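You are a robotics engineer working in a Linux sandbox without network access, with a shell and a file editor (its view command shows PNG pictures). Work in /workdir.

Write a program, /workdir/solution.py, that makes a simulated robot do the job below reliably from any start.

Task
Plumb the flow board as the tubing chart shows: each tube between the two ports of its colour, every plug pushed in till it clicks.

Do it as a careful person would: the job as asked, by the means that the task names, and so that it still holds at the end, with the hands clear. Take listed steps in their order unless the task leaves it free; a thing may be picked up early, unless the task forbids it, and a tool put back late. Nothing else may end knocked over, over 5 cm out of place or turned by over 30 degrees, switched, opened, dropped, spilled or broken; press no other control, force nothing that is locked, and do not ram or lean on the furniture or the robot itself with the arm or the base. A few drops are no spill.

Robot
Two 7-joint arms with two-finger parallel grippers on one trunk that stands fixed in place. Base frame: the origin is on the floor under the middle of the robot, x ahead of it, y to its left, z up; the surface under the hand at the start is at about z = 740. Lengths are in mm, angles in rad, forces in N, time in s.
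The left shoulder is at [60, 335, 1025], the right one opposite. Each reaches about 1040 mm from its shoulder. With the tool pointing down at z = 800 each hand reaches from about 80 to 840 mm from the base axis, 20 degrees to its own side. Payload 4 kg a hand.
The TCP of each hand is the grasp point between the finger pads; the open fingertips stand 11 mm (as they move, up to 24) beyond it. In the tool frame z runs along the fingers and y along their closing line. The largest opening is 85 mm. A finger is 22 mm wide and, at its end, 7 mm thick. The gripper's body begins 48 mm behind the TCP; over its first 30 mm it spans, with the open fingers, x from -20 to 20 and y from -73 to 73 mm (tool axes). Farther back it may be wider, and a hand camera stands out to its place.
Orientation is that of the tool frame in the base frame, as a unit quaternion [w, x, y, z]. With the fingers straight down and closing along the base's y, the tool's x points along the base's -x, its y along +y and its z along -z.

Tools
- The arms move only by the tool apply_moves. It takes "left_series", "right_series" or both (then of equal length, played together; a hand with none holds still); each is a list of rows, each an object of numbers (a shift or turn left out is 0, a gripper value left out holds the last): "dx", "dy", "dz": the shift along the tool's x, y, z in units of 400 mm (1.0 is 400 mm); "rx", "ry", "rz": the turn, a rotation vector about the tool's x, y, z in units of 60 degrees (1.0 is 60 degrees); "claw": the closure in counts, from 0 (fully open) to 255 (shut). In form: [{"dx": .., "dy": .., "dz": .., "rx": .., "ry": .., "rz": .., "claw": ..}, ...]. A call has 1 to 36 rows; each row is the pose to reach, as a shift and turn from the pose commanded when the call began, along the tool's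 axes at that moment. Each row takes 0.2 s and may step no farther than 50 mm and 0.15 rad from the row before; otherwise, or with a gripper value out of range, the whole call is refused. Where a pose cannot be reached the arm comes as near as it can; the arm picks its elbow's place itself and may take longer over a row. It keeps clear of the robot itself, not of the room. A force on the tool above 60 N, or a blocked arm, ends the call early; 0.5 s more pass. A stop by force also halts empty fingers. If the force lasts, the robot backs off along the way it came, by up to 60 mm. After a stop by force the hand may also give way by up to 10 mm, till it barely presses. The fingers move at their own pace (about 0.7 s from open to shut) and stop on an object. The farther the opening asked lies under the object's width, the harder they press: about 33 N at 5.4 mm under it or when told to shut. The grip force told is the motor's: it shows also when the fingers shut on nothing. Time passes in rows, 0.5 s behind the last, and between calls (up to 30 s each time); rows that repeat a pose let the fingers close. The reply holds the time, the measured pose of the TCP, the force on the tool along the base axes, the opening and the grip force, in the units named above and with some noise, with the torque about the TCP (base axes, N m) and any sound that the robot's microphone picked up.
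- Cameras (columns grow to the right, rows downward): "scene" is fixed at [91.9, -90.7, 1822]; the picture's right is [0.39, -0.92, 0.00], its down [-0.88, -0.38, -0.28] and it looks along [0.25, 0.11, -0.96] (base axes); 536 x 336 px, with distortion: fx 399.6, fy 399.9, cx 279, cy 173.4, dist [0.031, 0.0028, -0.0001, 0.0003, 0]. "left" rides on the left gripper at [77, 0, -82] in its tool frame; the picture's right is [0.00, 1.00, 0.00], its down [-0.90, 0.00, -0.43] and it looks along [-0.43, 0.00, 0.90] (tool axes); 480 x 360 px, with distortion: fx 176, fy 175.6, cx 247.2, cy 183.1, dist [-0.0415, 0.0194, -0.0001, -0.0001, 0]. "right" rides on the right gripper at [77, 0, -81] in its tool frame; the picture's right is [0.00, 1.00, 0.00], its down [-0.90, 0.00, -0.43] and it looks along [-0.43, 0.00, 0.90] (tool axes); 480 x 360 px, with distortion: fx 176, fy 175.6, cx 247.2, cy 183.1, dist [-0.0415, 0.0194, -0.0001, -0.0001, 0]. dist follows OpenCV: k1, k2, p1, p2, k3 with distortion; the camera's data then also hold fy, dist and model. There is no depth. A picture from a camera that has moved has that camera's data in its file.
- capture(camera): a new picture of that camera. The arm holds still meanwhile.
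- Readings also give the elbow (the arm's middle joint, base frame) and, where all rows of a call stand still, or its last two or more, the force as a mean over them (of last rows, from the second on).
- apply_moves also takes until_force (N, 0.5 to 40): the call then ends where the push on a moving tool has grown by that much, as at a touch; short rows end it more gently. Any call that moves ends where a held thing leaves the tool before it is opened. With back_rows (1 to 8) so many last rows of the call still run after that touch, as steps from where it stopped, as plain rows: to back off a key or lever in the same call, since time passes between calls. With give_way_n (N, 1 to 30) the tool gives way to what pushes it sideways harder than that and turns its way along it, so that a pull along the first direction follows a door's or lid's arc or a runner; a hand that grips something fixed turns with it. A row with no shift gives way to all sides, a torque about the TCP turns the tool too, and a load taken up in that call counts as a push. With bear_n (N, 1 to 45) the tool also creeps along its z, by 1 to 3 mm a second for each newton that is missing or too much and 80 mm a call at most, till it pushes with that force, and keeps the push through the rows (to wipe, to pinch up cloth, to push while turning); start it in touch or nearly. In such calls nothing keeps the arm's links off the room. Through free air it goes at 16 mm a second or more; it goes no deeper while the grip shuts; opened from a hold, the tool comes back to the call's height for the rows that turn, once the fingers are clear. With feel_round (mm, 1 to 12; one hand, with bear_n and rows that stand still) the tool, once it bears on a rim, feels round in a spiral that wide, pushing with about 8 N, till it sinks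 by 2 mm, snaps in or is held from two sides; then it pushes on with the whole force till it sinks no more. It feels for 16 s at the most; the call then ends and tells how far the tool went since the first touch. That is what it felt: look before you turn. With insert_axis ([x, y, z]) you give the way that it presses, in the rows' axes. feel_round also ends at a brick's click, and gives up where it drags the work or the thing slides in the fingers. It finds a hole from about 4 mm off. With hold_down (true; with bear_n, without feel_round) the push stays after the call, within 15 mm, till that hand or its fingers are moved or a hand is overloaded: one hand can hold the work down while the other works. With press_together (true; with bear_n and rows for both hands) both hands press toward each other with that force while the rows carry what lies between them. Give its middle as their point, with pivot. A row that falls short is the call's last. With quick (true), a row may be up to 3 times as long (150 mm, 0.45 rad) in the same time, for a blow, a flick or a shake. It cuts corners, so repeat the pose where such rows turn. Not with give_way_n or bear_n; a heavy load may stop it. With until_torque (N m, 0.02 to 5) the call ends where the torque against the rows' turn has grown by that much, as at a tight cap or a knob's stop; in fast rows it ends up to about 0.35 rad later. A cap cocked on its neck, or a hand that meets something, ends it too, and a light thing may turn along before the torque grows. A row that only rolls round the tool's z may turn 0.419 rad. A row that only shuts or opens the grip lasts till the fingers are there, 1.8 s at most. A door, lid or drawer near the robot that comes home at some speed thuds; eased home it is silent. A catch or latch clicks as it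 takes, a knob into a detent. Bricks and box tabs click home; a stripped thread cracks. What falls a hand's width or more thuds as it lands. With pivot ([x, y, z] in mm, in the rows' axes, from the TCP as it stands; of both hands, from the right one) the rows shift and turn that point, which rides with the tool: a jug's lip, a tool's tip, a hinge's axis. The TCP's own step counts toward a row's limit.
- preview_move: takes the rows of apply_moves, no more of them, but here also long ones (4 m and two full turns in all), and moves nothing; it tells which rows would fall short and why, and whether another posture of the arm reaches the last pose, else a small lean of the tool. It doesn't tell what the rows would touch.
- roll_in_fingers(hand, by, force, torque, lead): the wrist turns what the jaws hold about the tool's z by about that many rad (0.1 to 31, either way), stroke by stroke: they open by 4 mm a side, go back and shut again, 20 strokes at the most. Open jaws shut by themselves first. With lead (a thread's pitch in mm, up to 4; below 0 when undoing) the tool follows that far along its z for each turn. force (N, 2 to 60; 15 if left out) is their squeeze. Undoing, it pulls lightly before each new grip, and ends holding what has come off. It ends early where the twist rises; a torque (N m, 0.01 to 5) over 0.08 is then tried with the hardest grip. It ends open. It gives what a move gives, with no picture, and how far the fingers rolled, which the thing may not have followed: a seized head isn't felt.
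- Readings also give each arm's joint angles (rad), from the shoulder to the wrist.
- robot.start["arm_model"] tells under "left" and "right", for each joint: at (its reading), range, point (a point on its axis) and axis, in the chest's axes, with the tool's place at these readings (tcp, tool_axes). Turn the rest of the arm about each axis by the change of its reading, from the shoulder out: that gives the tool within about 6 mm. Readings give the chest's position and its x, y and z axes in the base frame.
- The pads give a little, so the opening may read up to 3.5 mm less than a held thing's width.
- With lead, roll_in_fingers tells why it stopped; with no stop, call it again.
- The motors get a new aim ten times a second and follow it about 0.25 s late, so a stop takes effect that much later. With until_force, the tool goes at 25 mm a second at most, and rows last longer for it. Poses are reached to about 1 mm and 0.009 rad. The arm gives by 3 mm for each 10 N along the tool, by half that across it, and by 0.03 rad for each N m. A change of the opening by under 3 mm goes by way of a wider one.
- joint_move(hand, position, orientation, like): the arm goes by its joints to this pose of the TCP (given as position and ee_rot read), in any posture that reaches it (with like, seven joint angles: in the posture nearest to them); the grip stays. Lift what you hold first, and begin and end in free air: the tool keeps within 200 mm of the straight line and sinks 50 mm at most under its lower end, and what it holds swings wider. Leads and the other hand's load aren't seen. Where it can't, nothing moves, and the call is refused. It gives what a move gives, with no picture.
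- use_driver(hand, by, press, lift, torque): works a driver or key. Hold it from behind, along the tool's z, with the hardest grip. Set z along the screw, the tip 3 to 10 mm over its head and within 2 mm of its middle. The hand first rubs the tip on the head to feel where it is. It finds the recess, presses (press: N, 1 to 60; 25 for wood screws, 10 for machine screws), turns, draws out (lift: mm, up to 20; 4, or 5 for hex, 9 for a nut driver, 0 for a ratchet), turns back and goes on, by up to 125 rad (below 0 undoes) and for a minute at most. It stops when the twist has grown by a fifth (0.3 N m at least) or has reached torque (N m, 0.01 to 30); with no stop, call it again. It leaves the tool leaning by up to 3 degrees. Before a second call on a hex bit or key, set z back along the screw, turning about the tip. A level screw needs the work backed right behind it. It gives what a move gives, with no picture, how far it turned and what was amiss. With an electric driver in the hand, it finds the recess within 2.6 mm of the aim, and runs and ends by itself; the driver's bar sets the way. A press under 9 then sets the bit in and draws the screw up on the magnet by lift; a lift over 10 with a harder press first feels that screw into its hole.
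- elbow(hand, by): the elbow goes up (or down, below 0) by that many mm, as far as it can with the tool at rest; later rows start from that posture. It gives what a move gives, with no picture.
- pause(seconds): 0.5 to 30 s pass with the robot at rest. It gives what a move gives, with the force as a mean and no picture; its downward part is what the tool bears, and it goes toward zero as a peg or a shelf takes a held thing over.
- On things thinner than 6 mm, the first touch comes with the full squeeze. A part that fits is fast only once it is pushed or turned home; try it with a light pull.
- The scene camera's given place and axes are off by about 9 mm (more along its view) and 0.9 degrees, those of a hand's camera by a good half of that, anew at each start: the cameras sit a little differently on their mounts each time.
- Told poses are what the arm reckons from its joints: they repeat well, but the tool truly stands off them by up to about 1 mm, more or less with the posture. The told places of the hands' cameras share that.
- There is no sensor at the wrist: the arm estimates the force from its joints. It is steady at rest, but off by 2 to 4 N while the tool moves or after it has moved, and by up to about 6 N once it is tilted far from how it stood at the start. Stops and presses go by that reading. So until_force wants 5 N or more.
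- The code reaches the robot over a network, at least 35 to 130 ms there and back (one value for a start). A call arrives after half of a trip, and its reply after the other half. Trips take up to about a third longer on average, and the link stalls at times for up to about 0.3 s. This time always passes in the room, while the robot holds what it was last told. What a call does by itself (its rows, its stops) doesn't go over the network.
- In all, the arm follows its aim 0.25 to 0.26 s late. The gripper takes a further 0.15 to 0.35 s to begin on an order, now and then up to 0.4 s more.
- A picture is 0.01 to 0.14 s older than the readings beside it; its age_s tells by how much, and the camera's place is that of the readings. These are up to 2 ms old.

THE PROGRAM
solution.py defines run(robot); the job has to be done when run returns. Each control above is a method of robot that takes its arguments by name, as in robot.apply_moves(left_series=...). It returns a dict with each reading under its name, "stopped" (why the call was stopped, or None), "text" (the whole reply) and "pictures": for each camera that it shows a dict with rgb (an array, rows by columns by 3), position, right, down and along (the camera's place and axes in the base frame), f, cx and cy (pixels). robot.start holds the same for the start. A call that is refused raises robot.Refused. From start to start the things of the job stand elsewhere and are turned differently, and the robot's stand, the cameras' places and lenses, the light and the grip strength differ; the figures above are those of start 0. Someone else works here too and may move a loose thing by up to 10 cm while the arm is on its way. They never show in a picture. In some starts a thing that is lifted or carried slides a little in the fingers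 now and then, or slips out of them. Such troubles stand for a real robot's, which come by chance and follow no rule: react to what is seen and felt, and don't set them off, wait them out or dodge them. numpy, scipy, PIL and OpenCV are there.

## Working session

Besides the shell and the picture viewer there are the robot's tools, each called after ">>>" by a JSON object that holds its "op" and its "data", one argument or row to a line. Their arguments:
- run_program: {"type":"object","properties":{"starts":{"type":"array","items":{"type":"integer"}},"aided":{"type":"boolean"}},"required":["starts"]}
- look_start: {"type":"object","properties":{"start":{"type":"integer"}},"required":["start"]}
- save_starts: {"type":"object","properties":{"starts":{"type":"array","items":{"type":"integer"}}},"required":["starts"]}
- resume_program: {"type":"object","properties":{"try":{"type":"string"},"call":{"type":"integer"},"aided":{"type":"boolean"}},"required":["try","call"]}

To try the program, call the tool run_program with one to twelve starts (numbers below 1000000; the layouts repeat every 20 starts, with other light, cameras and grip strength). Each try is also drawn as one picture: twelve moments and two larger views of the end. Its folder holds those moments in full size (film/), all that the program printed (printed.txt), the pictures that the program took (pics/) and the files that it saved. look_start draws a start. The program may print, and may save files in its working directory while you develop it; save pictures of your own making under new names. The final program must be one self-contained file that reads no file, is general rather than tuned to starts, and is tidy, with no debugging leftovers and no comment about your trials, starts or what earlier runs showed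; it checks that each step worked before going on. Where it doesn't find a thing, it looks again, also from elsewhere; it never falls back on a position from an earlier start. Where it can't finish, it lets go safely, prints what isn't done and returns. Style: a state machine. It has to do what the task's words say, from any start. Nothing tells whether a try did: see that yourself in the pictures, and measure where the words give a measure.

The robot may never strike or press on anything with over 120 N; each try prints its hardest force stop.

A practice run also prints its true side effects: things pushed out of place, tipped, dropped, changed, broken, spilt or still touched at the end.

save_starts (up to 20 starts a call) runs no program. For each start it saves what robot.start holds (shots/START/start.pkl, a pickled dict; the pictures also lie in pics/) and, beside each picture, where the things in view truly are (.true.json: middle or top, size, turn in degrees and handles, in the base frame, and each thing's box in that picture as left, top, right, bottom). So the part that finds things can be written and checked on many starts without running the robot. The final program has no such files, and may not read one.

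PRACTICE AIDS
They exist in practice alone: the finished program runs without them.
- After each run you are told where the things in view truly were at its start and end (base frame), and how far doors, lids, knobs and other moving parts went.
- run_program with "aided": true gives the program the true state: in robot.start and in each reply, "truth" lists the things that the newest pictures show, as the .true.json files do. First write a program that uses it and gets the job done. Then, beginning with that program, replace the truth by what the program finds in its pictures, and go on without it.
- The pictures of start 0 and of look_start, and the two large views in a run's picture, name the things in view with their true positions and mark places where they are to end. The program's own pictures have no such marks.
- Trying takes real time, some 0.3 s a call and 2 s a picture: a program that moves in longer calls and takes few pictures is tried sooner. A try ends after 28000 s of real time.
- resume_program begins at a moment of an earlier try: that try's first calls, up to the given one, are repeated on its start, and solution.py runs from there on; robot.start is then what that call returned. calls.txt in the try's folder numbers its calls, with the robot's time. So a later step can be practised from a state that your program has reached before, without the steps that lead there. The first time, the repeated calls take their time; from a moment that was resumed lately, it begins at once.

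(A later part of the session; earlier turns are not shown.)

```bash
cd /workdir && cat src/d_job.py
```

```text
# ---------------------------------------------------------------- the job

TUBE_ORDER = ("black", "green", "blue", "yellow", "red")
PARK_Z, PARK_ASIDE = 1070.0, 290.0
BENCH_HALF = 590.0
CARRY_STEP, PAIR_STEP = 26.0, 13.0
AJAR, NARROW = 30.0, 23.0
# Ways to take a lying plug: the camera toward its tip (1) or its tube (-1), the hand's lean,
# the plug's place between the pads, and a bonus. The first way leaves the plug ready.
WAYS = [(1, -48, (-1.5, 0, 25), 0.3), (-1, 0, (-2, 0, 19), 0.06), (-1, 25, (0.5, 0, 22), 0.04),
        (1, 0, (2, 0, 19), 0.02), (-1, -25, (-3, 0, 21), 0.0)]
# Where room is short, the fingers go nearer to the tip, nearer to the neck or on the tube, at a cost.
SHIFTS = {0: 0.0, 9: 0.35, -9: 0.5, -30: 0.6}
# A hanging plug is taken at this height, with this place between the pads and this slant.
CATCH_Z, CATCH_POINT, CATCH_SLANT = 975.0, (4.0, 0.0, 20.2), 40.0
PORT_HEADING = 70.0
# How far the arm is asked to go beyond where it is held up; it pushes with about 3 N a mm.
GENTLE, FIRM = 4.5, 8.0
SETBACKS_PER_TUBE = 12


class State(Enum):
    FIND_BOARD = auto()
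    CALIBRATE = auto()
    READ_CHART = auto()
    CHOOSE_TUBE = auto()
    PICK_UP = auto()
    CATCH = auto()
    SWAP = auto()
    PLUG_IN = auto()
    CHECK = auto()
    RECOVER = auto()
    UNPLUG = auto()
    PRESS_AGAIN = auto()
    PUT_DOWN = auto()
    FINISH = auto()
    DONE = auto()


@dataclass
class Grasp:
    plug: Plug
    way: tuple
    shift: float
    merit: float = 0.0

    def pose(self, hand, above=0.0):
        sense, lean, point, _ = self.way
        heading = hand.side * 40 + wrapped(heading_of(sense * self.plug.axis) - hand.side * 40)
        return pose(self.plug.middle + self.shift * self.plug.axis + above * UP, heading, lean, point)

    def approach(self, hand):
        """The poses on the way to just above the plug; the hand turns before it leans, or its wrist would flip."""
        near = self.pose(hand, 55)
        return hand.eased(pose(self.plug.middle + 150 * UP, near[3])), near


def catch_pose(plug, heading):
    """The pose for taking a plug that points down, with the gripper clear of its tube."""
    ahead, aside, up = plug.axis @ turn(UP, heading)
    roll, tilt = np.degrees([np.arctan2(aside, -up), np.arcsin(-ahead)])
    lean = min(CATCH_SLANT + max(tilt, 0), CATCH_SLANT + tilt + 7, 65)
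    return pose(plug.middle, heading, lean, CATCH_POINT, np.clip(roll, -35, 35))


def port_pose(hand, place):
    """The pose at which the held plug stands upright with its tip at a place."""
    return pose(place, hand.side * PORT_HEADING, hand.slant, hand.plug.tip)


class Job:
    """The state machine: each state is the method of its name, which returns the next state."""

    def __init__(self, robot):
        self.rig = Rig(robot)
        self.hands = self.rig.hands
        self.board = self.chart = self.routes = self.colour = self.failed = None
        self.seated = set()
        self.setbacks = Counter()  # by tube, and by tube and state
        self.pushes = Counter()  # by port
        self.missed = []  # places at which taking a plug has been tried
        self.hang_z = CATCH_Z
        self.pressed_again = False

    def step(self, state):
        try:
            return getattr(self, state.name.lower())()
        except Setback as setback:
            print(f"{state.name.lower()} ({self.colour or 'setting up'}): {setback}")
        self.failed = state
        self.setbacks.update([self.colour, (self.colour, state)])
        return State.RECOVER if self.setbacks[self.colour] < SETBACKS_PER_TUBE + 3 else State.FINISH

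    def next_for_tube(self):
        """The state that brings the tube in work on, from how its two plugs are now."""
        seated = len(self.seated.intersection(self.routes[self.colour]))
        held = sum(hand.plug is not None for hand in self.hands)
        if seated == 2:
            return State.CHOOSE_TUBE
        if seated + sum(hand.ready for hand in self.hands) == 2:
            return State.PLUG_IN
        return State.UNPLUG if seated else (State.PICK_UP, State.CATCH, State.SWAP)[held]

    def parking(self, hand, ahead=0.0, aside=PARK_ASIDE, z=PARK_Z, heading=0.0, lean=0.0):
        """A pose that is easy for the arm, at about this distance from the board's middle."""
        x, y, _ = self.board.origin
        return hand.eased(pose(np.array([x + ahead, y + hand.side * aside, z]), heading, lean))

    def park(self, *hands):
        up = {hand: hand.eased(shifted(hand.pose, UP * max(0, 1000 - hand.position[2]))) for hand in hands}
        self.rig.move(up, {hand: self.parking(hand) for hand in hands})
        for hand in hands:
            if hand.twisted or abs(hand.joints[2]) > 0.4:
                with contextlib.suppress(Setback):
                    self.rig.straighten(hand, self.parking(hand))

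    def withdraw(self, hand):
        """Let go, and draw the fingers straight back so that they hook no tube."""
        self.rig.grip(hand, max(hand.width, AJAR))
        if hand.position[2] < 1040:
            away = shifted(hand.pose, -100 * hand.axes[:, 2])
            self.rig.move({hand: away}, {hand: hand.eased(shifted(away, hand.side * 40 * LEFT + 80 * UP))},
                          step=30, touching=True)

    def overviews(self):
        """Both hands' views of the table, from one pair of places after the other."""
        self.park(*self.hands)
        for ahead, aside, heading in ((0, PARK_ASIDE, 0), (-20, 110, 60), (0, 430, 30), (90, 200, 0)):
            lookouts = {hand: self.parking(hand, ahead, aside, heading=hand.side * heading) for hand in self.hands}
            self.rig.move(lookouts, widths=dict.fromkeys(self.hands, OPEN), hold=2)
            yield {hand: self.rig.look(hand) for hand in self.hands}

    # -- getting to know the place

    def find_board(self):
        rig = self.rig
        guesses = lattice(np.arange(240, 621, 20), np.arange(-300, 301, 20), np.arange(-120, -59, 12))
        for ahead, aside in ((430, 330), (350, 140), (540, 140)):
            views = [View(rig.capture("scene"))] + [rig.look(hand) for hand in self.hands]
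            board, quality = find_pattern(views, False, guesses)
            say("board", board.origin, board.yaw, quality)
            rig.move({hand: shifted(hand.pose, UP * (PARK_Z - hand.position[2])) for hand in self.hands})
            if quality > 0.45:
                self.board = board
                return State.CALIBRATE
            rig.move({hand: pose(np.array([ahead, hand.side * aside, PARK_Z]), 0) for hand in self.hands})
        raise Setback("the board isn't to be seen")

    def calibrate(self):
        for hand in self.hands:
            self.rig.straighten(hand, self.parking(hand))
        for hand in self.hands:
            sightings, colours = [], []
            for heading, lean, distance, aside in ((0, 0, 200, 0), (-50, 0, 130, 0), (35, 25, 110, 0),
                                                   (65, 25, 100, -20), (100, 25, 100, 30), (65, 0, 70, 60)):
                target = self.board.to_base([-hand.side * aside, 0, 0])
                target[2] = TABLE_Z + PORT_TOP
                self.rig.move({hand: pose(target, hand.side * heading, lean, (30, 0, distance))}, hold=2)
                view = self.rig.look(hand)
                seen, _ = find_pattern([view], False, [(*self.board.origin[:2], self.board.yaw)])
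                rings = find_rings(view, seen)
                if len(rings) >= 3:
                    sightings.append((view.picture, rings))
                    colours.append(plate_colour(view, seen))
            self.park(hand)
            if len(sightings) < 4:
                raise Setback(f"the {hand.name} camera doesn't see the ports")
            board, mount, error = calibrate(sightings, self.board)
            say("calibrated", board.origin, board.yaw, mount[:3], np.degrees(mount[3:]), error, len(sightings))
            if error > 0.3:
                raise Setback(f"the {hand.name} camera's views of the ports don't agree")
            grey = np.median(colours, axis=0)
            hand.mount, hand.gains = mount, hand.gains * grey.mean() / grey
            self.board = hand.board = board
        return State.READ_CHART

    def read_chart(self):
        x, y, _ = self.board.origin
        guesses = lattice(x + np.arange(110, 360, 20), y + np.arange(-300, 301, 20), np.arange(-126, -53, 12))
        for aside, hand in itertools.product((0, 130), self.hands):
            self.rig.move({hand: self.parking(hand, 70, aside, 1050, lean=-48)}, hold=1)
            view = self.rig.look(hand)
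            self.park(hand)
            self.chart, quality = find_pattern([view], True, guesses)
            self.routes = read_chart(view, self.chart) if quality > 0.5 else None
            say("chart", self.chart.origin, self.chart.yaw, quality, self.routes)
            if self.routes:
                return State.CHOOSE_TUBE
        raise Setback("the chart can't be read")

    def choose_tube(self):
        """Take the tubes from right to left on the board; one that makes trouble waits for the rest."""
        waiting = [colour for colour in TUBE_ORDER if not self.seated.issuperset(self.routes[colour])
                   and self.setbacks[colour] < SETBACKS_PER_TUBE]
        if not waiting:
            return State.CHECK
        self.colour = min(waiting, key=lambda colour: self.setbacks[colour, State.PICK_UP] // 3)
        return self.next_for_tube()

    # -- taking a tube from where it lies

    def room(self, goal):
        """How many mm, up to 16, the hand keeps from the board and the chart in a pose."""
        points = goal[:3] + hand_points(NARROW) @ tool_axes(*goal[3:]).T
        by_board, by_chart = self.board.to_local(points), self.chart.to_local(points)
        if np.abs(points[:, 1] - self.board.origin[1]).max() > BENCH_HALF:
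            return 0
        heights = (np.maximum(board_height(by_board, gap, self.seated), chart_height(by_chart, 2 * gap + 6))
                   for gap in range(0, 16, 2))
        return 2 * sum(np.all(height <= np.maximum(by_board[:, 2], 0)) for height in heights)

    def grasps(self, hand, view, plugs):
        """The grasps on these plugs that have room, the most promising first."""
        found = []
        for plug, (shift, cost) in itertools.product(plugs, SHIFTS.items()):
            misses = sum(plug.distance(place) < 22 for place in self.missed)
            merit = min(plug.score, 0.7) - cost - 0.5 * crowding(view, plug, shift) - 0.3 * misses
            for way in WAYS:
                grasp = Grasp(plug, way, shift)
                if room := self.room(grasp.pose(hand)):
                    grasp.merit = merit - 0.6 / room + way[3] * (-0.2 if misses % 2 else 0.2 if shift else 1)
                    found.append(grasp)
        say("choices", [(p.middle.round(), p.score.round(2)) for p in plugs], [(g.plug.middle.round(), g.way[:2], g.shift, round(g.merit, 2)) for g in sorted(found, key=lambda grasp: -grasp.merit)[:1]])
        return sorted(found, key=lambda grasp: -grasp.merit)

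    def sighted_plugs(self):
        """Places where a plug of the tube in work seems to lie, each with the hand for it."""
        for views in self.overviews():
            sighted = []
            for view in views.values():
                for plug in find_lying(view, self.colour, self.board, self.chart)[:4]:
                    hand = self.hands[int(plug.middle[1] < self.board.origin[1])]
                    if plug.score > 0.15:
                        sighted += [(grasp.merit + plug.score, hand, plug.middle)
                                    for grasp in self.grasps(hand, view, [plug])[:1]]
            for _, hand, place in sorted(sighted, key=lambda entry: -entry[0])[:2]:
                yield hand, place

    def look_closely(self, hand, place):
        """Go above the best plug near a place; the grasp on it as two near views show it, or None."""
        rig = self.rig
        rig.move({hand: hand.eased(pose(place + 170 * UP, hand.side * 70))}, widths={hand: 60}, hold=1)
        above = rig.look(hand)
        plugs = [plug for plug in find_lying(above, self.colour, hand.board, self.chart)
                 if plug.distance(place) < 150]
        plugs = [plug for plug in plugs[:3] if plug.score > max(0.25, 0.6 * plugs[0].score)]
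        for _ in range(2):
            grasp = next((grasp for grasp in self.grasps(hand, above, plugs)
                          if rig.reaches(hand, *grasp.approach(hand), grasp.pose(hand))), None)
            if not grasp:
                break
            high, near = grasp.approach(hand)
            rig.move({hand: high}, {hand: near}, hold=1)
            views = [above, rig.look(hand)]
            flat = fit_plug(views, self.colour, grasp.plug, LYING)
            propped = find_propped(views, self.colour, grasp.plug)
            say("fit", flat, grasp.way[:2], grasp.shift)
            say("propped", propped)
            plug = propped if propped and propped.score > flat.score + 0.17 else flat
            plug.middle[2] = max(plug.middle[2], hand.board.origin[2] + BODY[2])
            if plug.score < 0.38:
                break
            grasp.plug, plugs = plug, [plug]
            if abs(wrapped(grasp.pose(hand)[3] - hand.heading)) < 35 and self.room(grasp.pose(hand)):
                return grasp
            rig.move({hand: high})
        return None

    def pick_up(self):
        rig = self.rig
        for hand, place in self.sighted_plugs():
            if grasp := self.look_closely(hand, place):
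                break
            self.missed.append(place)
            self.park(hand)
        else:
            raise Setback("no plug of this tube can be got at")
        plug, goal = grasp.plug, grasp.pose(hand)
        self.missed.append(plug.middle)
        goal[3] = hand.heading + wrapped(goal[3] - hand.heading)
        rig.move({hand: shifted(goal, 30 * UP)}, widths={hand: NARROW}, hold=3)
        rig.move({hand: goal}, touching=True, until_force=10)
        rig.take(hand, plug, by_tube=grasp.shift < NECK[0])
        say("held", hand.plug, hand.ready)
        high = pose(plug.middle + 340 * UP - 50 * plug.axis, np.clip(hand.heading, -130, 130))
        rig.move({hand: shifted(hand.pose, 60 * UP)}, {hand: hand.eased(high)}, step=CARRY_STEP)
        say(rig.look(hand).focal)
        return self.next_for_tube()

    # -- getting both plugs ready

    def catch_place(self, holder):
        return np.array([np.clip(self.board.origin[0] + 20, 405, 430), holder.side * 50, CATCH_Z])

    def hanging_pose(self, hand):
        """The pose at which the held tube arches toward the other hand, down to the catch place."""
        if hand.slant > 0:
            heading, lean, aside = hand.side * 90, np.clip(hand.slant - 27, 12, 30), 42
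        else:
            heading, lean, aside = -hand.side * 90, -25, -52
        drop = np.interp(abs(hand.slant - lean), (0, 27, 65, 90), (235, 264, 283, 295)) - 25 * hand.on_tube
        return pose(self.catch_place(hand) + aside * level(heading) + drop * UP, heading, lean, hand.plug.middle)

    def wait_till_still(self, hand):
        """A view of the hanging tube at rest."""
        view = self.rig.look(hand)
        for seconds in (0.7, 2.2, 0.7, 4.2, 0.7, 6.2, 0.7, 8.2, 0.7):
            self.rig.call("pause", seconds=seconds)
            before, view = view, self.rig.look(hand)
            if not stirred(before, view, self.colour):
                break
        return view

    def sight_hanging(self, hand, place):
        """The plug that hangs near a place, and the two views that show it."""
        for *headings, above in ((55, 105, 25), (40, 88, 55), (70, 115, 5)):
            first, second = (pose(place + 70 * level(heading) + above * UP, heading, CATCH_SLANT, CATCH_POINT)
                             for heading in hand.side * np.array(headings))
            self.rig.move({hand: shifted(first, hand.side * 70 * LEFT)}, {hand: first}, widths={hand: OPEN}, hold=3)
            views = [self.wait_till_still(hand)]
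            self.rig.move({hand: second}, hold=1)
            views.append(self.rig.look(hand))
            if not self.rig.other(hand).plug:
                raise Setback("the tube slipped from the hand that held it up")
            plug = find_hanging(views, self.colour, place)
            say("hanging", plug, place)
            if plug and plug.score > 0.36 and plug.distance(place) < 60:
                return plug, views
            if plug and plug.score > 0.3:
                place = plug.middle
        raise Setback("the hanging plug isn't to be seen")

    def catch(self):
        rig = self.rig
        holder = next(hand for hand in self.hands if hand.plug)
        hand, high = rig.other(holder), self.hanging_pose(holder)
        if holder.twisted and holder.position[2] > CATCH_Z:
            with contextlib.suppress(Setback):
                rig.straighten(holder, holder.eased(pose(holder.position, np.clip(holder.heading, -90, 90))))
        aside = np.clip(holder.position[1] - high[1], -220, 220)
        detour = [{holder: holder.eased(shifted(high, aside * LEFT))}] if abs(aside) > 60 else []
        rig.move(*detour, {holder: high}, step=CARRY_STEP)
        place = self.catch_place(holder)
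        for heading in hand.side * np.array([85, 50, 105]):
            plug, views = self.sight_hanging(hand, place)
            goal = catch_pose(plug, heading)
            outside = shifted(goal, 40 * level(heading))
            rig.move({hand: outside}, {hand: goal}, widths={hand: 45}, step=20, hold=1)
            views.append(rig.look(hand))
            now = fit_plug(views[2:], self.colour, plug, SHIFTED)
            across = np.linalg.norm(np.cross(now.middle - plug.middle, unit(plug.middle - views[2].position)))
            say("now", plug, now, across, now.distance(plug.middle))
            if now.score > 0.45 and across < 3 and now.distance(plug.middle) < 9:
                break
            rig.move({hand: outside})
            place = plug.middle
        else:
            raise Setback("the hanging plug doesn't stay between the fingers")
        rig.grip(hand, 26)
        rig.take(hand, sharpen_plug(views, plug, FREE))
        say("held", hand.plug, hand.ready)
        self.hang_z = plug.middle[2]
        say(rig.look(hand).focal)
        if not hand.ready:
            raise Setback(f"the plug sits askew in the {hand.name} hand")
        return self.next_for_tube()

    def swap(self):
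        """The hand with the better hold goes up, and the other lets its plug hang."""
        rig = self.rig
        giver, keeper = sorted(self.hands, key=lambda hand: (hand.ready, hand.on_plug, -hand.position[2]))
        low = np.append(self.catch_place(keeper)[:2], max(self.hang_z, CATCH_Z) + 60) + giver.side * 55 * LEFT
        lean = np.copysign(35, giver.slant)
        rig.move({keeper: self.hanging_pose(keeper), giver: pose(low, giver.heading, lean, giver.plug.middle)},
                 step=PAIR_STEP)
        rig.grip(giver, 50)
        away = shifted(giver.pose, -50 * giver.axes[:, 2])
        rig.move({giver: away}, {giver: shifted(away, giver.side * 90 * LEFT)}, step=CARRY_STEP)
        return self.next_for_tube()

    # -- plugging in

    def port_of(self, hand):
        """The port of the tube in work that lies on this hand's side."""
        return sorted(self.routes[self.colour], key=PORTS.get)[self.hands.index(hand)]

    def plug_in(self):
        """The right hand goes first, so that the left one tips the loop away from the free ports."""
        rig = self.rig
        *waiting, hand = [hand for hand in self.hands if hand.ready]
        name = self.port_of(hand)
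        port = port_place(hand.board, name)
        legs = [{hand: port_pose(hand, port + height * UP),
                 **{other: port_pose(other, port + (height + 50) * UP + other.side * 160 * LEFT)
                    for other in waiting}} for height in ((150, 25) if waiting else (70, 25))]
        rig.move(*legs, step=PAIR_STEP, hold=1)
        say(rig.look(hand).focal)
        if self.pushes[name]:
            self.sweep(hand, port, hand.heading + (130, 180, 230, 0)[self.pushes[name] % 4])
        self.pushes[name] += 1
        if not self.push_home(hand, port, 5 if self.pushes[name] % 2 else 9):
            rig.nudge(hand, 40 * UP, step=10)
            hand.ready = self.pushes[name] % 2 == 1
            raise Setback(f"the plug didn't click in the port '{name}'")
        self.seated.add(name)
        self.withdraw(hand)
        return self.next_for_tube()

    def sweep(self, hand, port, heading):
        """Brush aside, with the plug's tip, any tube that lies over the port."""
        way = ((-16, 25), (-16, 3), (22, 3), (0, 8))
        self.rig.move(*({hand: port_pose(hand, port + out * level(heading) + up * UP)} for out, up in way),
                      step=8, touching=True, until_force=12)

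    def push_home(self, hand, port, search):
        """Push the plug in; if it misses, feel round for the hole as far as `search`. Did it click?"""
        rig, snaps = self.rig, self.rig.heard["snap"]
        above = {hand: port_pose(hand, port + 3 * UP)}
        for _ in range(2):
            rig.move(above, step=5, hold=1, touching=True, until_force=12)
        say("above", hand.tip - port)
        self.press(hand, port, GENTLE, snaps)
        if rig.heard["snap"] == snaps:
            say(rig.look(hand).focal)
            rig.move({hand: port_pose(hand, port + (max(hand.tip[2] - port[2], 0) + 3) * UP)}, touching=True)
            rig.nudge(hand, 0 * UP, hold=3, bear_n=12, feel_round=search, insert_axis=hand.plug.axis.tolist())
            say("felt", hand.tip - port)
            self.press(hand, port, FIRM, snaps)
        return rig.heard["snap"] > snaps

    def press(self, hand, port, limit, snaps):
        """Push down till one more click is heard or the plug doesn't yield, firmly once its tip is in."""
        rig, aim = self.rig, hand.position[2]
        while rig.heard["snap"] == snaps and port[2] - hand.tip[2] < 18:
            if hand.position[2] - aim > (FIRM if port[2] - hand.tip[2] > 2.5 else limit):
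                break
            rig.nudge(hand, -3.5 * UP, step=2)
            aim -= 3.5
            say("press", hand.tip - port, hand.position[2] - aim, hand.force)
        say("pushed", hand.tip - port, rig.heard["snap"] - snaps)
        rig.nudge(hand, max(hand.position[2] - aim - 1, 0) * UP)

    @property
    def unlatched(self):
        """How many of the plugs that count as seated have been heard to pop."""
        return len(self.seated) - self.rig.heard["snap"] + self.rig.heard["pop"]

    def check(self):
        """See that every plug still stands in its port."""
        unseen = {name: colour for colour, names in self.routes.items() for name in self.seated.intersection(names)}
        for views in self.overviews():
            for hand, view in views.items():
                unseen = {name: colour for name, colour in unseen.items()
                          if not shows_plug(view, colour, seated_plug(hand.board, name))}
            if not unseen:
                return State.PRESS_AGAIN if self.unlatched > 0 and not self.pressed_again else State.FINISH
        print(f"check: no plug is to be seen in {', '.join(unseen)}")
        self.seated -= set(unseen)
        self.setbacks.update(dict.fromkeys(unseen.values(), 3))
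        return State.CHOOSE_TUBE

    # -- when something has gone wrong

    def recover(self):
        """Get the empty hands clear, and start afresh where a step keeps failing."""
        if not self.routes:
            return State.FIND_BOARD if self.setbacks[None] < 3 else State.FINISH
        if self.failed is State.CHECK:
            return State.FINISH
        for hand in self.hands:
            if not hand.plug:
                self.withdraw(hand)
                if self.failed is State.RECOVER:
                    self.rig.straighten(hand, self.parking(hand))
                self.park(hand)
        if not any(hand.plug for hand in self.hands):
            return State.CHOOSE_TUBE
        repeated = self.failed in (State.CATCH, State.SWAP) and self.setbacks[self.colour, self.failed] % 2 == 0
        if repeated or self.setbacks[self.colour] >= SETBACKS_PER_TUBE:
            return State.PUT_DOWN
        return self.next_for_tube()

    def take_seated(self, hand):
        rig, plug = self.rig, seated_plug(hand.board, self.port_of(hand))
        heading = hand.side * (PORT_HEADING + (0, 25, -25)[self.setbacks[self.colour, State.UNPLUG] % 3])
        goal = catch_pose(plug, heading)
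        outside = shifted(goal, 30 * level(heading) + 20 * UP)
        rig.move({hand: shifted(outside, 40 * level(heading) + 160 * UP)}, {hand: outside}, widths={hand: AJAR})
        for _ in range(2):
            rig.move({hand: goal}, step=5, touching=True, until_force=12)
        say(rig.look(hand).focal)
        rig.take(hand, plug)

    def unplug(self):
        """Draw the tube's seated plug out again, so that its other plug can be taken anew."""
        rig = self.rig
        hand = next(hand for hand in self.hands if self.port_of(hand) in self.seated)
        other, port = rig.other(hand), port_place(self.board, self.port_of(hand))
        if other.plug:
            rig.move({other: port_pose(other, port + 80 * UP + other.side * 160 * LEFT)}, step=PAIR_STEP)
        self.take_seated(hand)
        self.seated.remove(self.port_of(hand))
        rig.nudge(hand, 20 * UP, step=4)
        rig.move({holder: shifted(holder.pose, 130 * UP) for holder in self.hands if holder.plug}, step=PAIR_STEP)
        say(rig.look(hand).focal)
        return self.next_for_tube()

    def press_again(self):
        """A plug has popped but still stands in its port: push on one after the other till it clicks."""
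        self.pressed_again = True
        for self.colour, hand in itertools.product(reversed(TUBE_ORDER), self.hands):
            if self.unlatched > 0 and self.port_of(hand) in self.seated:
                with contextlib.suppress(Setback):
                    self.take_seated(hand)
                    self.press(hand, port_place(hand.board, self.port_of(hand)), FIRM, self.rig.heard["snap"])
                self.withdraw(hand)
                self.park(hand)
        return State.CHECK

    def put_down(self):
        """Let go of the tube: where it is if one end is seated, else on the table beside the board."""
        rig = self.rig
        holders = sorted((hand for hand in self.hands if hand.plug), key=lambda hand: hand.position[2])
        for hand in holders:
            if hand is holders[-1] and not self.seated.intersection(self.routes[self.colour]):
                heading = np.copysign(90, hand.heading)
                way = ((PARK_ASIDE, 1200), (PARK_ASIDE, PARK_Z), (430, TABLE_Z + 50))
                rig.move({hand: hand.eased(shifted(hand.pose, max(1200 - hand.position[2], 0) * UP))},
                         *({hand: self.parking(hand, 0, aside, z, heading)} for aside, z in way), step=CARRY_STEP)
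                self.missed.append(np.append(hand.position[:2], TABLE_Z))
            self.withdraw(hand)
            self.park(hand)
        return State.CHOOSE_TUBE

    def finish(self):
        for hand in self.hands if self.board else ():
            try:
                self.withdraw(hand)
                self.park(hand)
            except Setback as setback:
                print(f"finish: {setback}")
        undone = [colour for colour in TUBE_ORDER if not (self.routes and self.seated.issuperset(self.routes[colour]))]
        print(f"Not plumbed: {', '.join(undone)}." if undone else "All tubes are plumbed as the chart shows.")
        return State.DONE


def run(robot):
    job = Job(robot)
    state = State.FIND_BOARD
    while state is not State.DONE:
        state = job.step(state)
```

```bash
cd /workdir && cat src/a_model.py src/c_robot.py
```

```text
"""Plumb the flow board as its tubing chart shows.

The program finds the board, calibrates both hand cameras on its ports and reads the chart.
For each tube, one hand lifts a plug so that the other plug hangs tip down, where the second
hand takes it. The hands change places, and the first takes its plug anew in the same way.
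Then both plugs are pushed into their ports. Lengths are in mm, angles in degrees.
"""
import contextlib
import itertools
import re
from collections import Counter
from dataclasses import dataclass
from enum import Enum, auto

import cv2
import numpy as np
from scipy.ndimage import maximum_filter
from scipy.optimize import least_squares
from scipy.spatial.transform import Rotation

# ---------------------------------------------------------------- the things of the job

TABLE_Z = 740.0
COLOURS = ("red", "yellow", "green", "blue", "black")

# Board frame: u to the right along the long side, v away from the robot, z up from the table.
PLATE_HALF = (175.0, 98.0)
PLATE_TOP = 17.0
PORT_TOP = 45.0
PORTS = {
    "pump": (-140, 30), "injector 1": (-77, -33), "injector 2": (-77, 13),
    "injector 3": (-31, 13), "injector 4": (-31, -33), "column in": (20, 60),
    "column out": (145, 60), "cell in": (85, -15), "cell out": (130, -15), "waste": (40, -68),
}
RINGED_PORTS = [name for name in PORTS if not name.startswith("column")]
RING_RADIUS, HOLE_RADIUS = 9.0, 3.0
# Middle, half size, corner radius, height, colour on the board, colour on the chart.
BLOCKS = [
    ((-140, 45), (22.5, 42.5), 0, 45, (55, 115, 120), (95, 155, 145)),
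    ((-54, -10), (50, 50), 50, 45, (75, 75, 85), (150, 150, 150)),
    ((82, 60), (48, 7), 0, 39, (125, 85, 170), (130, 130, 130)),
    ((20, 60), (15, 15), 0, 45, (225, 195, 150), (170, 140, 95)),
    ((145, 60), (15, 15), 0, 45, (225, 195, 150), (170, 140, 95)),
    ((108, -22), (41, 25), 0, 45, (95, 98, 112), (140, 140, 145)),
    ((40, -68), (18, 18), 0, 45, (230, 125, 45), (195, 125, 65)),
]
PLATE_RGB, PAPER_RGB = (165, 162, 162), (190, 182, 165)

# The chart is a leaning sheet with an enlarged drawing of the board.
CHART_HALF_WIDTH, CHART_LENGTH, CHART_DEPTH, CHART_LEAN = 210.0, 300.0, 195.0, 62.0
CHART_SCALE, CHART_MIDDLE = 1.1, 167.0

# Parts of a plug: from and to along its axis (0 is its middle, the tip is ahead), and radius.
NECK, BODY, TIP = (-20.0, -14.0, 3.5), (-14.0, 10.0, 7.0), (10.0, 20.0, 2.5)
TUBE_RADIUS = 1.6

UP = np.array([0.0, 0.0, 1.0])
AHEAD = np.array([1.0, 0.0, 0.0])
LEFT = np.array([0.0, 1.0, 0.0])
FINGERS_DOWN = np.diag([1.0, -1.0, -1.0])


# ---------------------------------------------------------------- geometry

def unit(vectors):
    return vectors / (np.linalg.norm(vectors, axis=-1, keepdims=True) + 1e-12)


def level(heading):
    """The level unit vector with this heading."""
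    angle = np.radians(heading)
    return np.stack([np.cos(angle), np.sin(angle), 0 * angle], axis=-1)


def heading_of(vector):
    return np.degrees(np.arctan2(vector[1], vector[0]))


def wrapped(angle):
    return (angle + 180) % 360 - 180


def turn(axis, angle):
    return Rotation.from_rotvec(np.radians(angle) * axis).as_matrix()


def tool_axes(heading, roll=0.0, lean=0.0):
    """Fingers down, the camera on the side of `heading`; the wrist leans to that side and rolls across."""
    return turn(UP, heading) @ turn(AHEAD, roll) @ turn(LEFT, lean) @ FINGERS_DOWN


def lattice(*ranges):
    return np.stack(np.meshgrid(*ranges, indexing="ij"), axis=-1).reshape(-1, len(ranges))


def climb(score, start, spread, rounds=10, count=300):
    """Maximise a vectorised score near `start` by the cross-entropy method."""
    random = np.random.default_rng(0)
    best = middle = np.array(start, float)
    spread = np.array(spread, float)
    for _ in range(rounds):
        tries = np.vstack([best, middle + spread * random.standard_normal((count, len(best)))])
        scores = score(tries)
        elite = tries[np.argsort(-scores)[:count // 12]]
        best, middle = elite[0], elite.mean(axis=0)
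        spread = 0.3 * spread + 0.7 * elite.std(axis=0)
    return best, scores.max()


class Frame:
    """The place of a thing that stands on the table."""

    def __init__(self, x, y, z, yaw):
        self.origin = np.array([x, y, z], float)
        self.yaw = yaw
        self.axes = turn(UP, yaw)

    def to_base(self, points):
        return self.origin + np.asarray(points, float) @ self.axes.T

    def to_local(self, points):
        return (points - self.origin) @ self.axes


@dataclass
class Plug:
    middle: np.ndarray
    axis: np.ndarray
    score: float = 0.0

    @property
    def tip(self):
        return self.middle + TIP[1] * self.axis

    def distance(self, place):
        return np.linalg.norm(self.middle - place)


def port_place(board, name):
    return board.to_base([*PORTS[name], PORT_TOP])


def seated_plug(board, name):
    return Plug(port_place(board, name) + BODY[1] * UP, -UP)


def outline_gap(points, middle, half, radius=0.0):
    """Distance of points from a rounded rectangle, negative inside."""
    over = np.abs(points[..., :2] - middle) - half + radius
    return np.linalg.norm(np.maximum(over, 0), axis=-1) + np.minimum(over.max(axis=-1), 0) - radius


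def board_height(local, margin=0.0, plugged=()):
    """Height of the board, with plugs in these ports, over the table at points of its own frame."""
    height = PLATE_TOP * (outline_gap(local, (0, 0), PLATE_HALF) < margin)
    for middle, half, radius, top, _, _ in BLOCKS:
        height = np.maximum(height, top * (outline_gap(local, middle, half, radius) < margin))
    for name in plugged:
        on_plug = outline_gap(local, PORTS[name], BODY[2], BODY[2]) < margin
        height = np.maximum(height, (PORT_TOP + BODY[1] - NECK[0]) * on_plug)
    return height


def chart_height(local, margin):
    """Height of the chart over the table at points of its frame, whose origin is at its foot."""
    lean = np.radians(CHART_LEAN)
    rise = np.clip((local[..., 1] + margin) * np.tan(lean), 0, CHART_LENGTH * np.sin(lean) + margin)
    half = (CHART_HALF_WIDTH, CHART_DEPTH / 2)
    return rise * (outline_gap(local, (0, CHART_DEPTH / 2), half) < margin)


def on_chart(uv):
    """Where points of the board are drawn, in the chart's frame."""
    lean = np.radians(CHART_LEAN)
    rise = CHART_MIDDLE + CHART_SCALE * uv[..., 1]
    return np.stack([CHART_SCALE * uv[..., 0], rise * np.cos(lean), rise * np.sin(lean)], axis=-1)


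def finger_end(width):
    """How far the fingertips stand beyond the TCP at this opening."""
    return np.interp(width, (0, 14, 35, 60, 85), (24.2, 24.0, 23.0, 18.8, 11.0))


def finger_boxes(width):
    """Boxes around both fingers and their links, as (low, high) for tool x, y and z."""
    end, half = finger_end(width), width / 2
    boxes = [((-11, 11), (half - 0.5, half + 10), (end - 38, end)),
             ((-14, 14), (half + 2, half + 26), (end - 56, end - 36)),
             ((-14, 14), (half + 8, min(half + 44, 73)), (end - 64, end - 44)),
             ((-20, 20), (0, 73), (-80, -46))]
    return boxes + [(x, (-y[1], -y[0]), z) for x, y, z in boxes]


def hand_points(width):
    """Points all over the hand, its camera and its wrist, in the tool frame."""
    bulk = [((-50, 45), (-45, 45), (-360, -80)), ((45, 98), (-25, 25), (-125, -78)),
            ((45, 85), (-50, 50), (-200, -140))]
    return np.vstack([lattice(*(np.linspace(*span, 5) for span in box))
                      for box in finger_boxes(width) + bulk])



# ---------------------------------------------------------------- the robot

OPEN, SHUT = 85.0, 0.0
PAD_CORNER = np.array([11.0, 0.0, 24.0])
ROW_SHIFT, ROW_TURN, ROWS_PER_CALL = 42.0, 7.5, 22
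SWING_ROWS = 5  # a hanging tube's period; moves that are smoothed over it don't set it swinging
SHOULDER = np.array([60.0, 335.0, 1025.0])
UPPER_ARM, FOREARM, WRIST, WRIST_REACH = 420.0, 315.0, 310.0, (290.0, 640.0)
ELBOW_OUT = 65.0  # nearer to the shoulder's axis than this, the elbow starts to wander round it


class Setback(Exception):
    """A step didn't work out."""


def pose(place, heading, lean=0.0, point=(0, 0, 0), roll=0.0):
    """The pose (TCP, heading, roll, lean) that brings a point of the tool frame to `place`."""
    return np.array([*(place - tool_axes(heading, roll, lean) @ point), heading, roll, lean])


def shifted(goal, shift):
    return goal + np.append(shift, (0, 0, 0))


class Hand:
    """One arm's readings, its camera's calibration and what it holds."""

    def __init__(self, name, side):
        self.name, self.side = name, side
        self.heading = 0.0
        self.mount, self.gains = np.zeros(6), np.ones(3)
        self.board = None  # the board's frame as this arm reckons it
        self.plug = None  # the held plug, in the tool frame
        self.ready = False  # whether that plug is held so that it can be pushed in

    def read(self, reply):
        if f"{self.name}_position" not in reply:
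            return
        self.position, self.force = (np.array(reply[f"{self.name}_{key}"]) for key in ("position", "force"))
        self.axes = Rotation.from_quat(np.roll(reply[f"{self.name}_ee_rot"], -1)).as_matrix()
        self.width, self.joints = reply[f"{self.name}_width"], reply[f"{self.name}_joint angles"]
        heading, self.roll, self.lean = Rotation.from_matrix(self.axes @ FINGERS_DOWN).as_euler("ZXY", True)
        self.heading += wrapped(heading - self.heading)
        self.ready = self.ready and self.on_plug
        if not (self.on_plug or self.on_tube):
            self.plug = None

    @property
    def pose(self):
        return pose(self.position, self.heading, self.lean, roll=self.roll)

    @property
    def on_plug(self):
        return -3.5 < self.width - 2 * BODY[2] < 1.5

    @property
    def on_tube(self):
        return 1 < self.width <= 2 * BODY[2] - 3.5

    @property
    def twisted(self):
        """Whether the elbow has swung far round or the wrist has flipped."""
        return abs(self.joints[2]) > 1.5 or self.joints[5] < 0

    @property
    def tip(self):
        return self.position + self.axes @ self.plug.tip

    @property
    def slant(self):
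        """The lean at which the held plug points straight down."""
        return np.degrees(np.arctan2(self.plug.axis[0], self.plug.axis[2]))

    def hold(self, plug):
        """Note that the hand has this plug; the pads centre it and turn it into their plane."""
        flat = np.array([1, 0, 1])
        self.plug = Plug((plug.middle - self.position) @ self.axes * flat, unit(plug.axis @ self.axes * flat))
        pads_end = (PAD_CORNER - self.plug.middle) @ self.plug.axis
        self.ready = self.on_plug and 5 < self.slant < 55 and 2 < pads_end < BODY[1]

    def wrist(self, goal):
        """Where the wrist is in a pose, from the shoulder."""
        return goal[:3] - WRIST * tool_axes(*goal[3:])[:, 2] - SHOULDER * (1, self.side, 1)

    def eased(self, goal):
        """A pose, shifted so that the wrist is neither too near the shoulder nor too far from it."""
        wrist = self.wrist(goal)
        out = np.linalg.norm(wrist[:2])
        near, far = np.sqrt(np.maximum(np.square(WRIST_REACH) - wrist[2] ** 2, 0))
        near = max(near, ELBOW_OUT + np.sqrt(max(FOREARM ** 2 - (UPPER_ARM - wrist[2]) ** 2, 0)))
        return shifted(goal, (np.clip(out, near, far) - out) * level(heading_of(wrist)))

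    def row(self, goal, width):
        """The row of apply_moves that leads from here to a pose."""
        shift = (goal[:3] - self.position) @ self.axes / 400
        twist = Rotation.from_matrix(self.axes.T @ tool_axes(*goal[3:])).as_rotvec(degrees=True) / 60
        row = dict(zip(("dx", "dy", "dz", "rx", "ry", "rz"), map(float, (*shift, *twist))))
        return row if width is None else {**row, "claw": claw(width)}


def claw(width):
    return round(255 * max(1 - width / OPEN, 0))


class Rig:
    """The robot's controls, in poses of the base frame."""

    def __init__(self, robot):
        self.robot = robot
        self.hands = (Hand("left", 1), Hand("right", -1))
        self.heard = Counter()
        for hand in self.hands:
            hand.read(robot.start)

    def other(self, hand):
        return self.hands[hand is self.hands[0]]

    def call(self, control, **arguments):
        try:
            reply = getattr(self.robot, control)(**arguments)
        except self.robot.Refused as refusal:
            raise Setback(f"{control} was refused: {refusal}") from refusal
        self.heard.update(re.findall(r"\w+", str(reply.get("heard"))))
        for hand in self.hands:
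            hand.read(reply)
        return reply

    def capture(self, camera):
        return self.call("capture", camera=camera)["pictures"][camera]

    def look(self, hand):
        return View(self.capture(hand.name), hand.mount, hand.gains, (hand.position, hand.axes, hand.width))

    def move(self, *legs, widths=None, step=ROW_SHIFT, hold=0, touching=False, **options):
        """Go through the legs, each {hand: pose}; unless `touching`, the hands have to arrive."""
        rows = [{hand: hand.pose for leg in legs for hand in leg}]
        holders = {hand: hand.width for hand in rows[0] if hand.plug}
        for leg in legs:
            start = rows[-1]
            ways = {hand: leg.get(hand, start[hand]) - start[hand] for hand in start}
            count = 1 + int(max(max(np.linalg.norm(way[:3]) / step, np.linalg.norm(way[3:]) / ROW_TURN)
                                for way in ways.values()))
            rows += [{hand: start[hand] + ways[hand] * (k + 1) / count for hand in start} for k in range(count)]
        if holders and not touching:
            padded = rows[:1] * (SWING_ROWS - 1) + rows + rows[-1:] * (SWING_ROWS - 1)
            rows = [{hand: np.mean([row[hand] for row in padded[k:k + SWING_ROWS]], axis=0) for hand in rows[0]}
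                    for k in range(len(rows) + SWING_ROWS - 1)]
        rows = rows[1:] + rows[-1:] * hold
        for first in range(0, len(rows), ROWS_PER_CALL):
            part = rows[first:first + ROWS_PER_CALL]
            series = {f"{hand.name}_series": [hand.row(row[hand], (widths or {}).get(hand)) for row in part]
                      for hand in part[0]}
            reply = self.call("apply_moves", **series, **options)
            for hand, goal in part[-1].items():
                if hand in holders and (not hand.plug or hand.width < holders[hand] - 3):
                    raise Setback(f"the plug slipped from the {hand.name} hand")
                if not touching and (reply["stopped"] or np.abs(hand.pose - goal).max() > 8):
                    raise Setback(f"the {hand.name} hand didn't arrive: {reply['stopped'] or 'out of reach'}")

    def nudge(self, hand, shift, **options):
        """Shift the hand's aim, whether or not the hand can follow."""
        self.move({hand: shifted(hand.pose, shift)}, touching=True, **options)

    def grip(self, hand, width):
        self.call("apply_moves", **{f"{hand.name}_series": [{"claw": claw(width)}]})

    def take(self, hand, plug, by_tube=False):
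        self.grip(hand, SHUT)
        if not (hand.on_plug or by_tube and hand.on_tube):
            raise Setback(f"the {hand.name} hand shut to {hand.width} mm, not on a plug")
        hand.hold(plug)

    def reaches(self, hand, *goals):
        """Whether the arm can go through these poses."""
        way = np.vstack([np.linspace(a, b, 5)[1:] for a, b in itertools.pairwise((hand.pose, *goals))])
        series = {f"{hand.name}_series": [hand.row(row, None) for row in way]}
        return "fall short" not in self.call("preview_move", **series)["text"]

    def straighten(self, hand, goal):
        """Bring the hand to a pose by its joints, so that the elbow is up and the wrist unwound."""
        quaternion = np.roll(Rotation.from_matrix(tool_axes(*goal[3:])).as_quat(), 1)
        swing, twist = -hand.side * np.radians([heading_of(hand.wrist(goal)), goal[3]])
        self.call("joint_move", hand=hand.name, position=goal[:3].tolist(), orientation=quaternion.tolist(),
                  like=[float(swing), 0.25, 0.0, 1.5, 0.0, 1.4, float(twist - swing)])
        hand.heading = wrapped(hand.heading)
```

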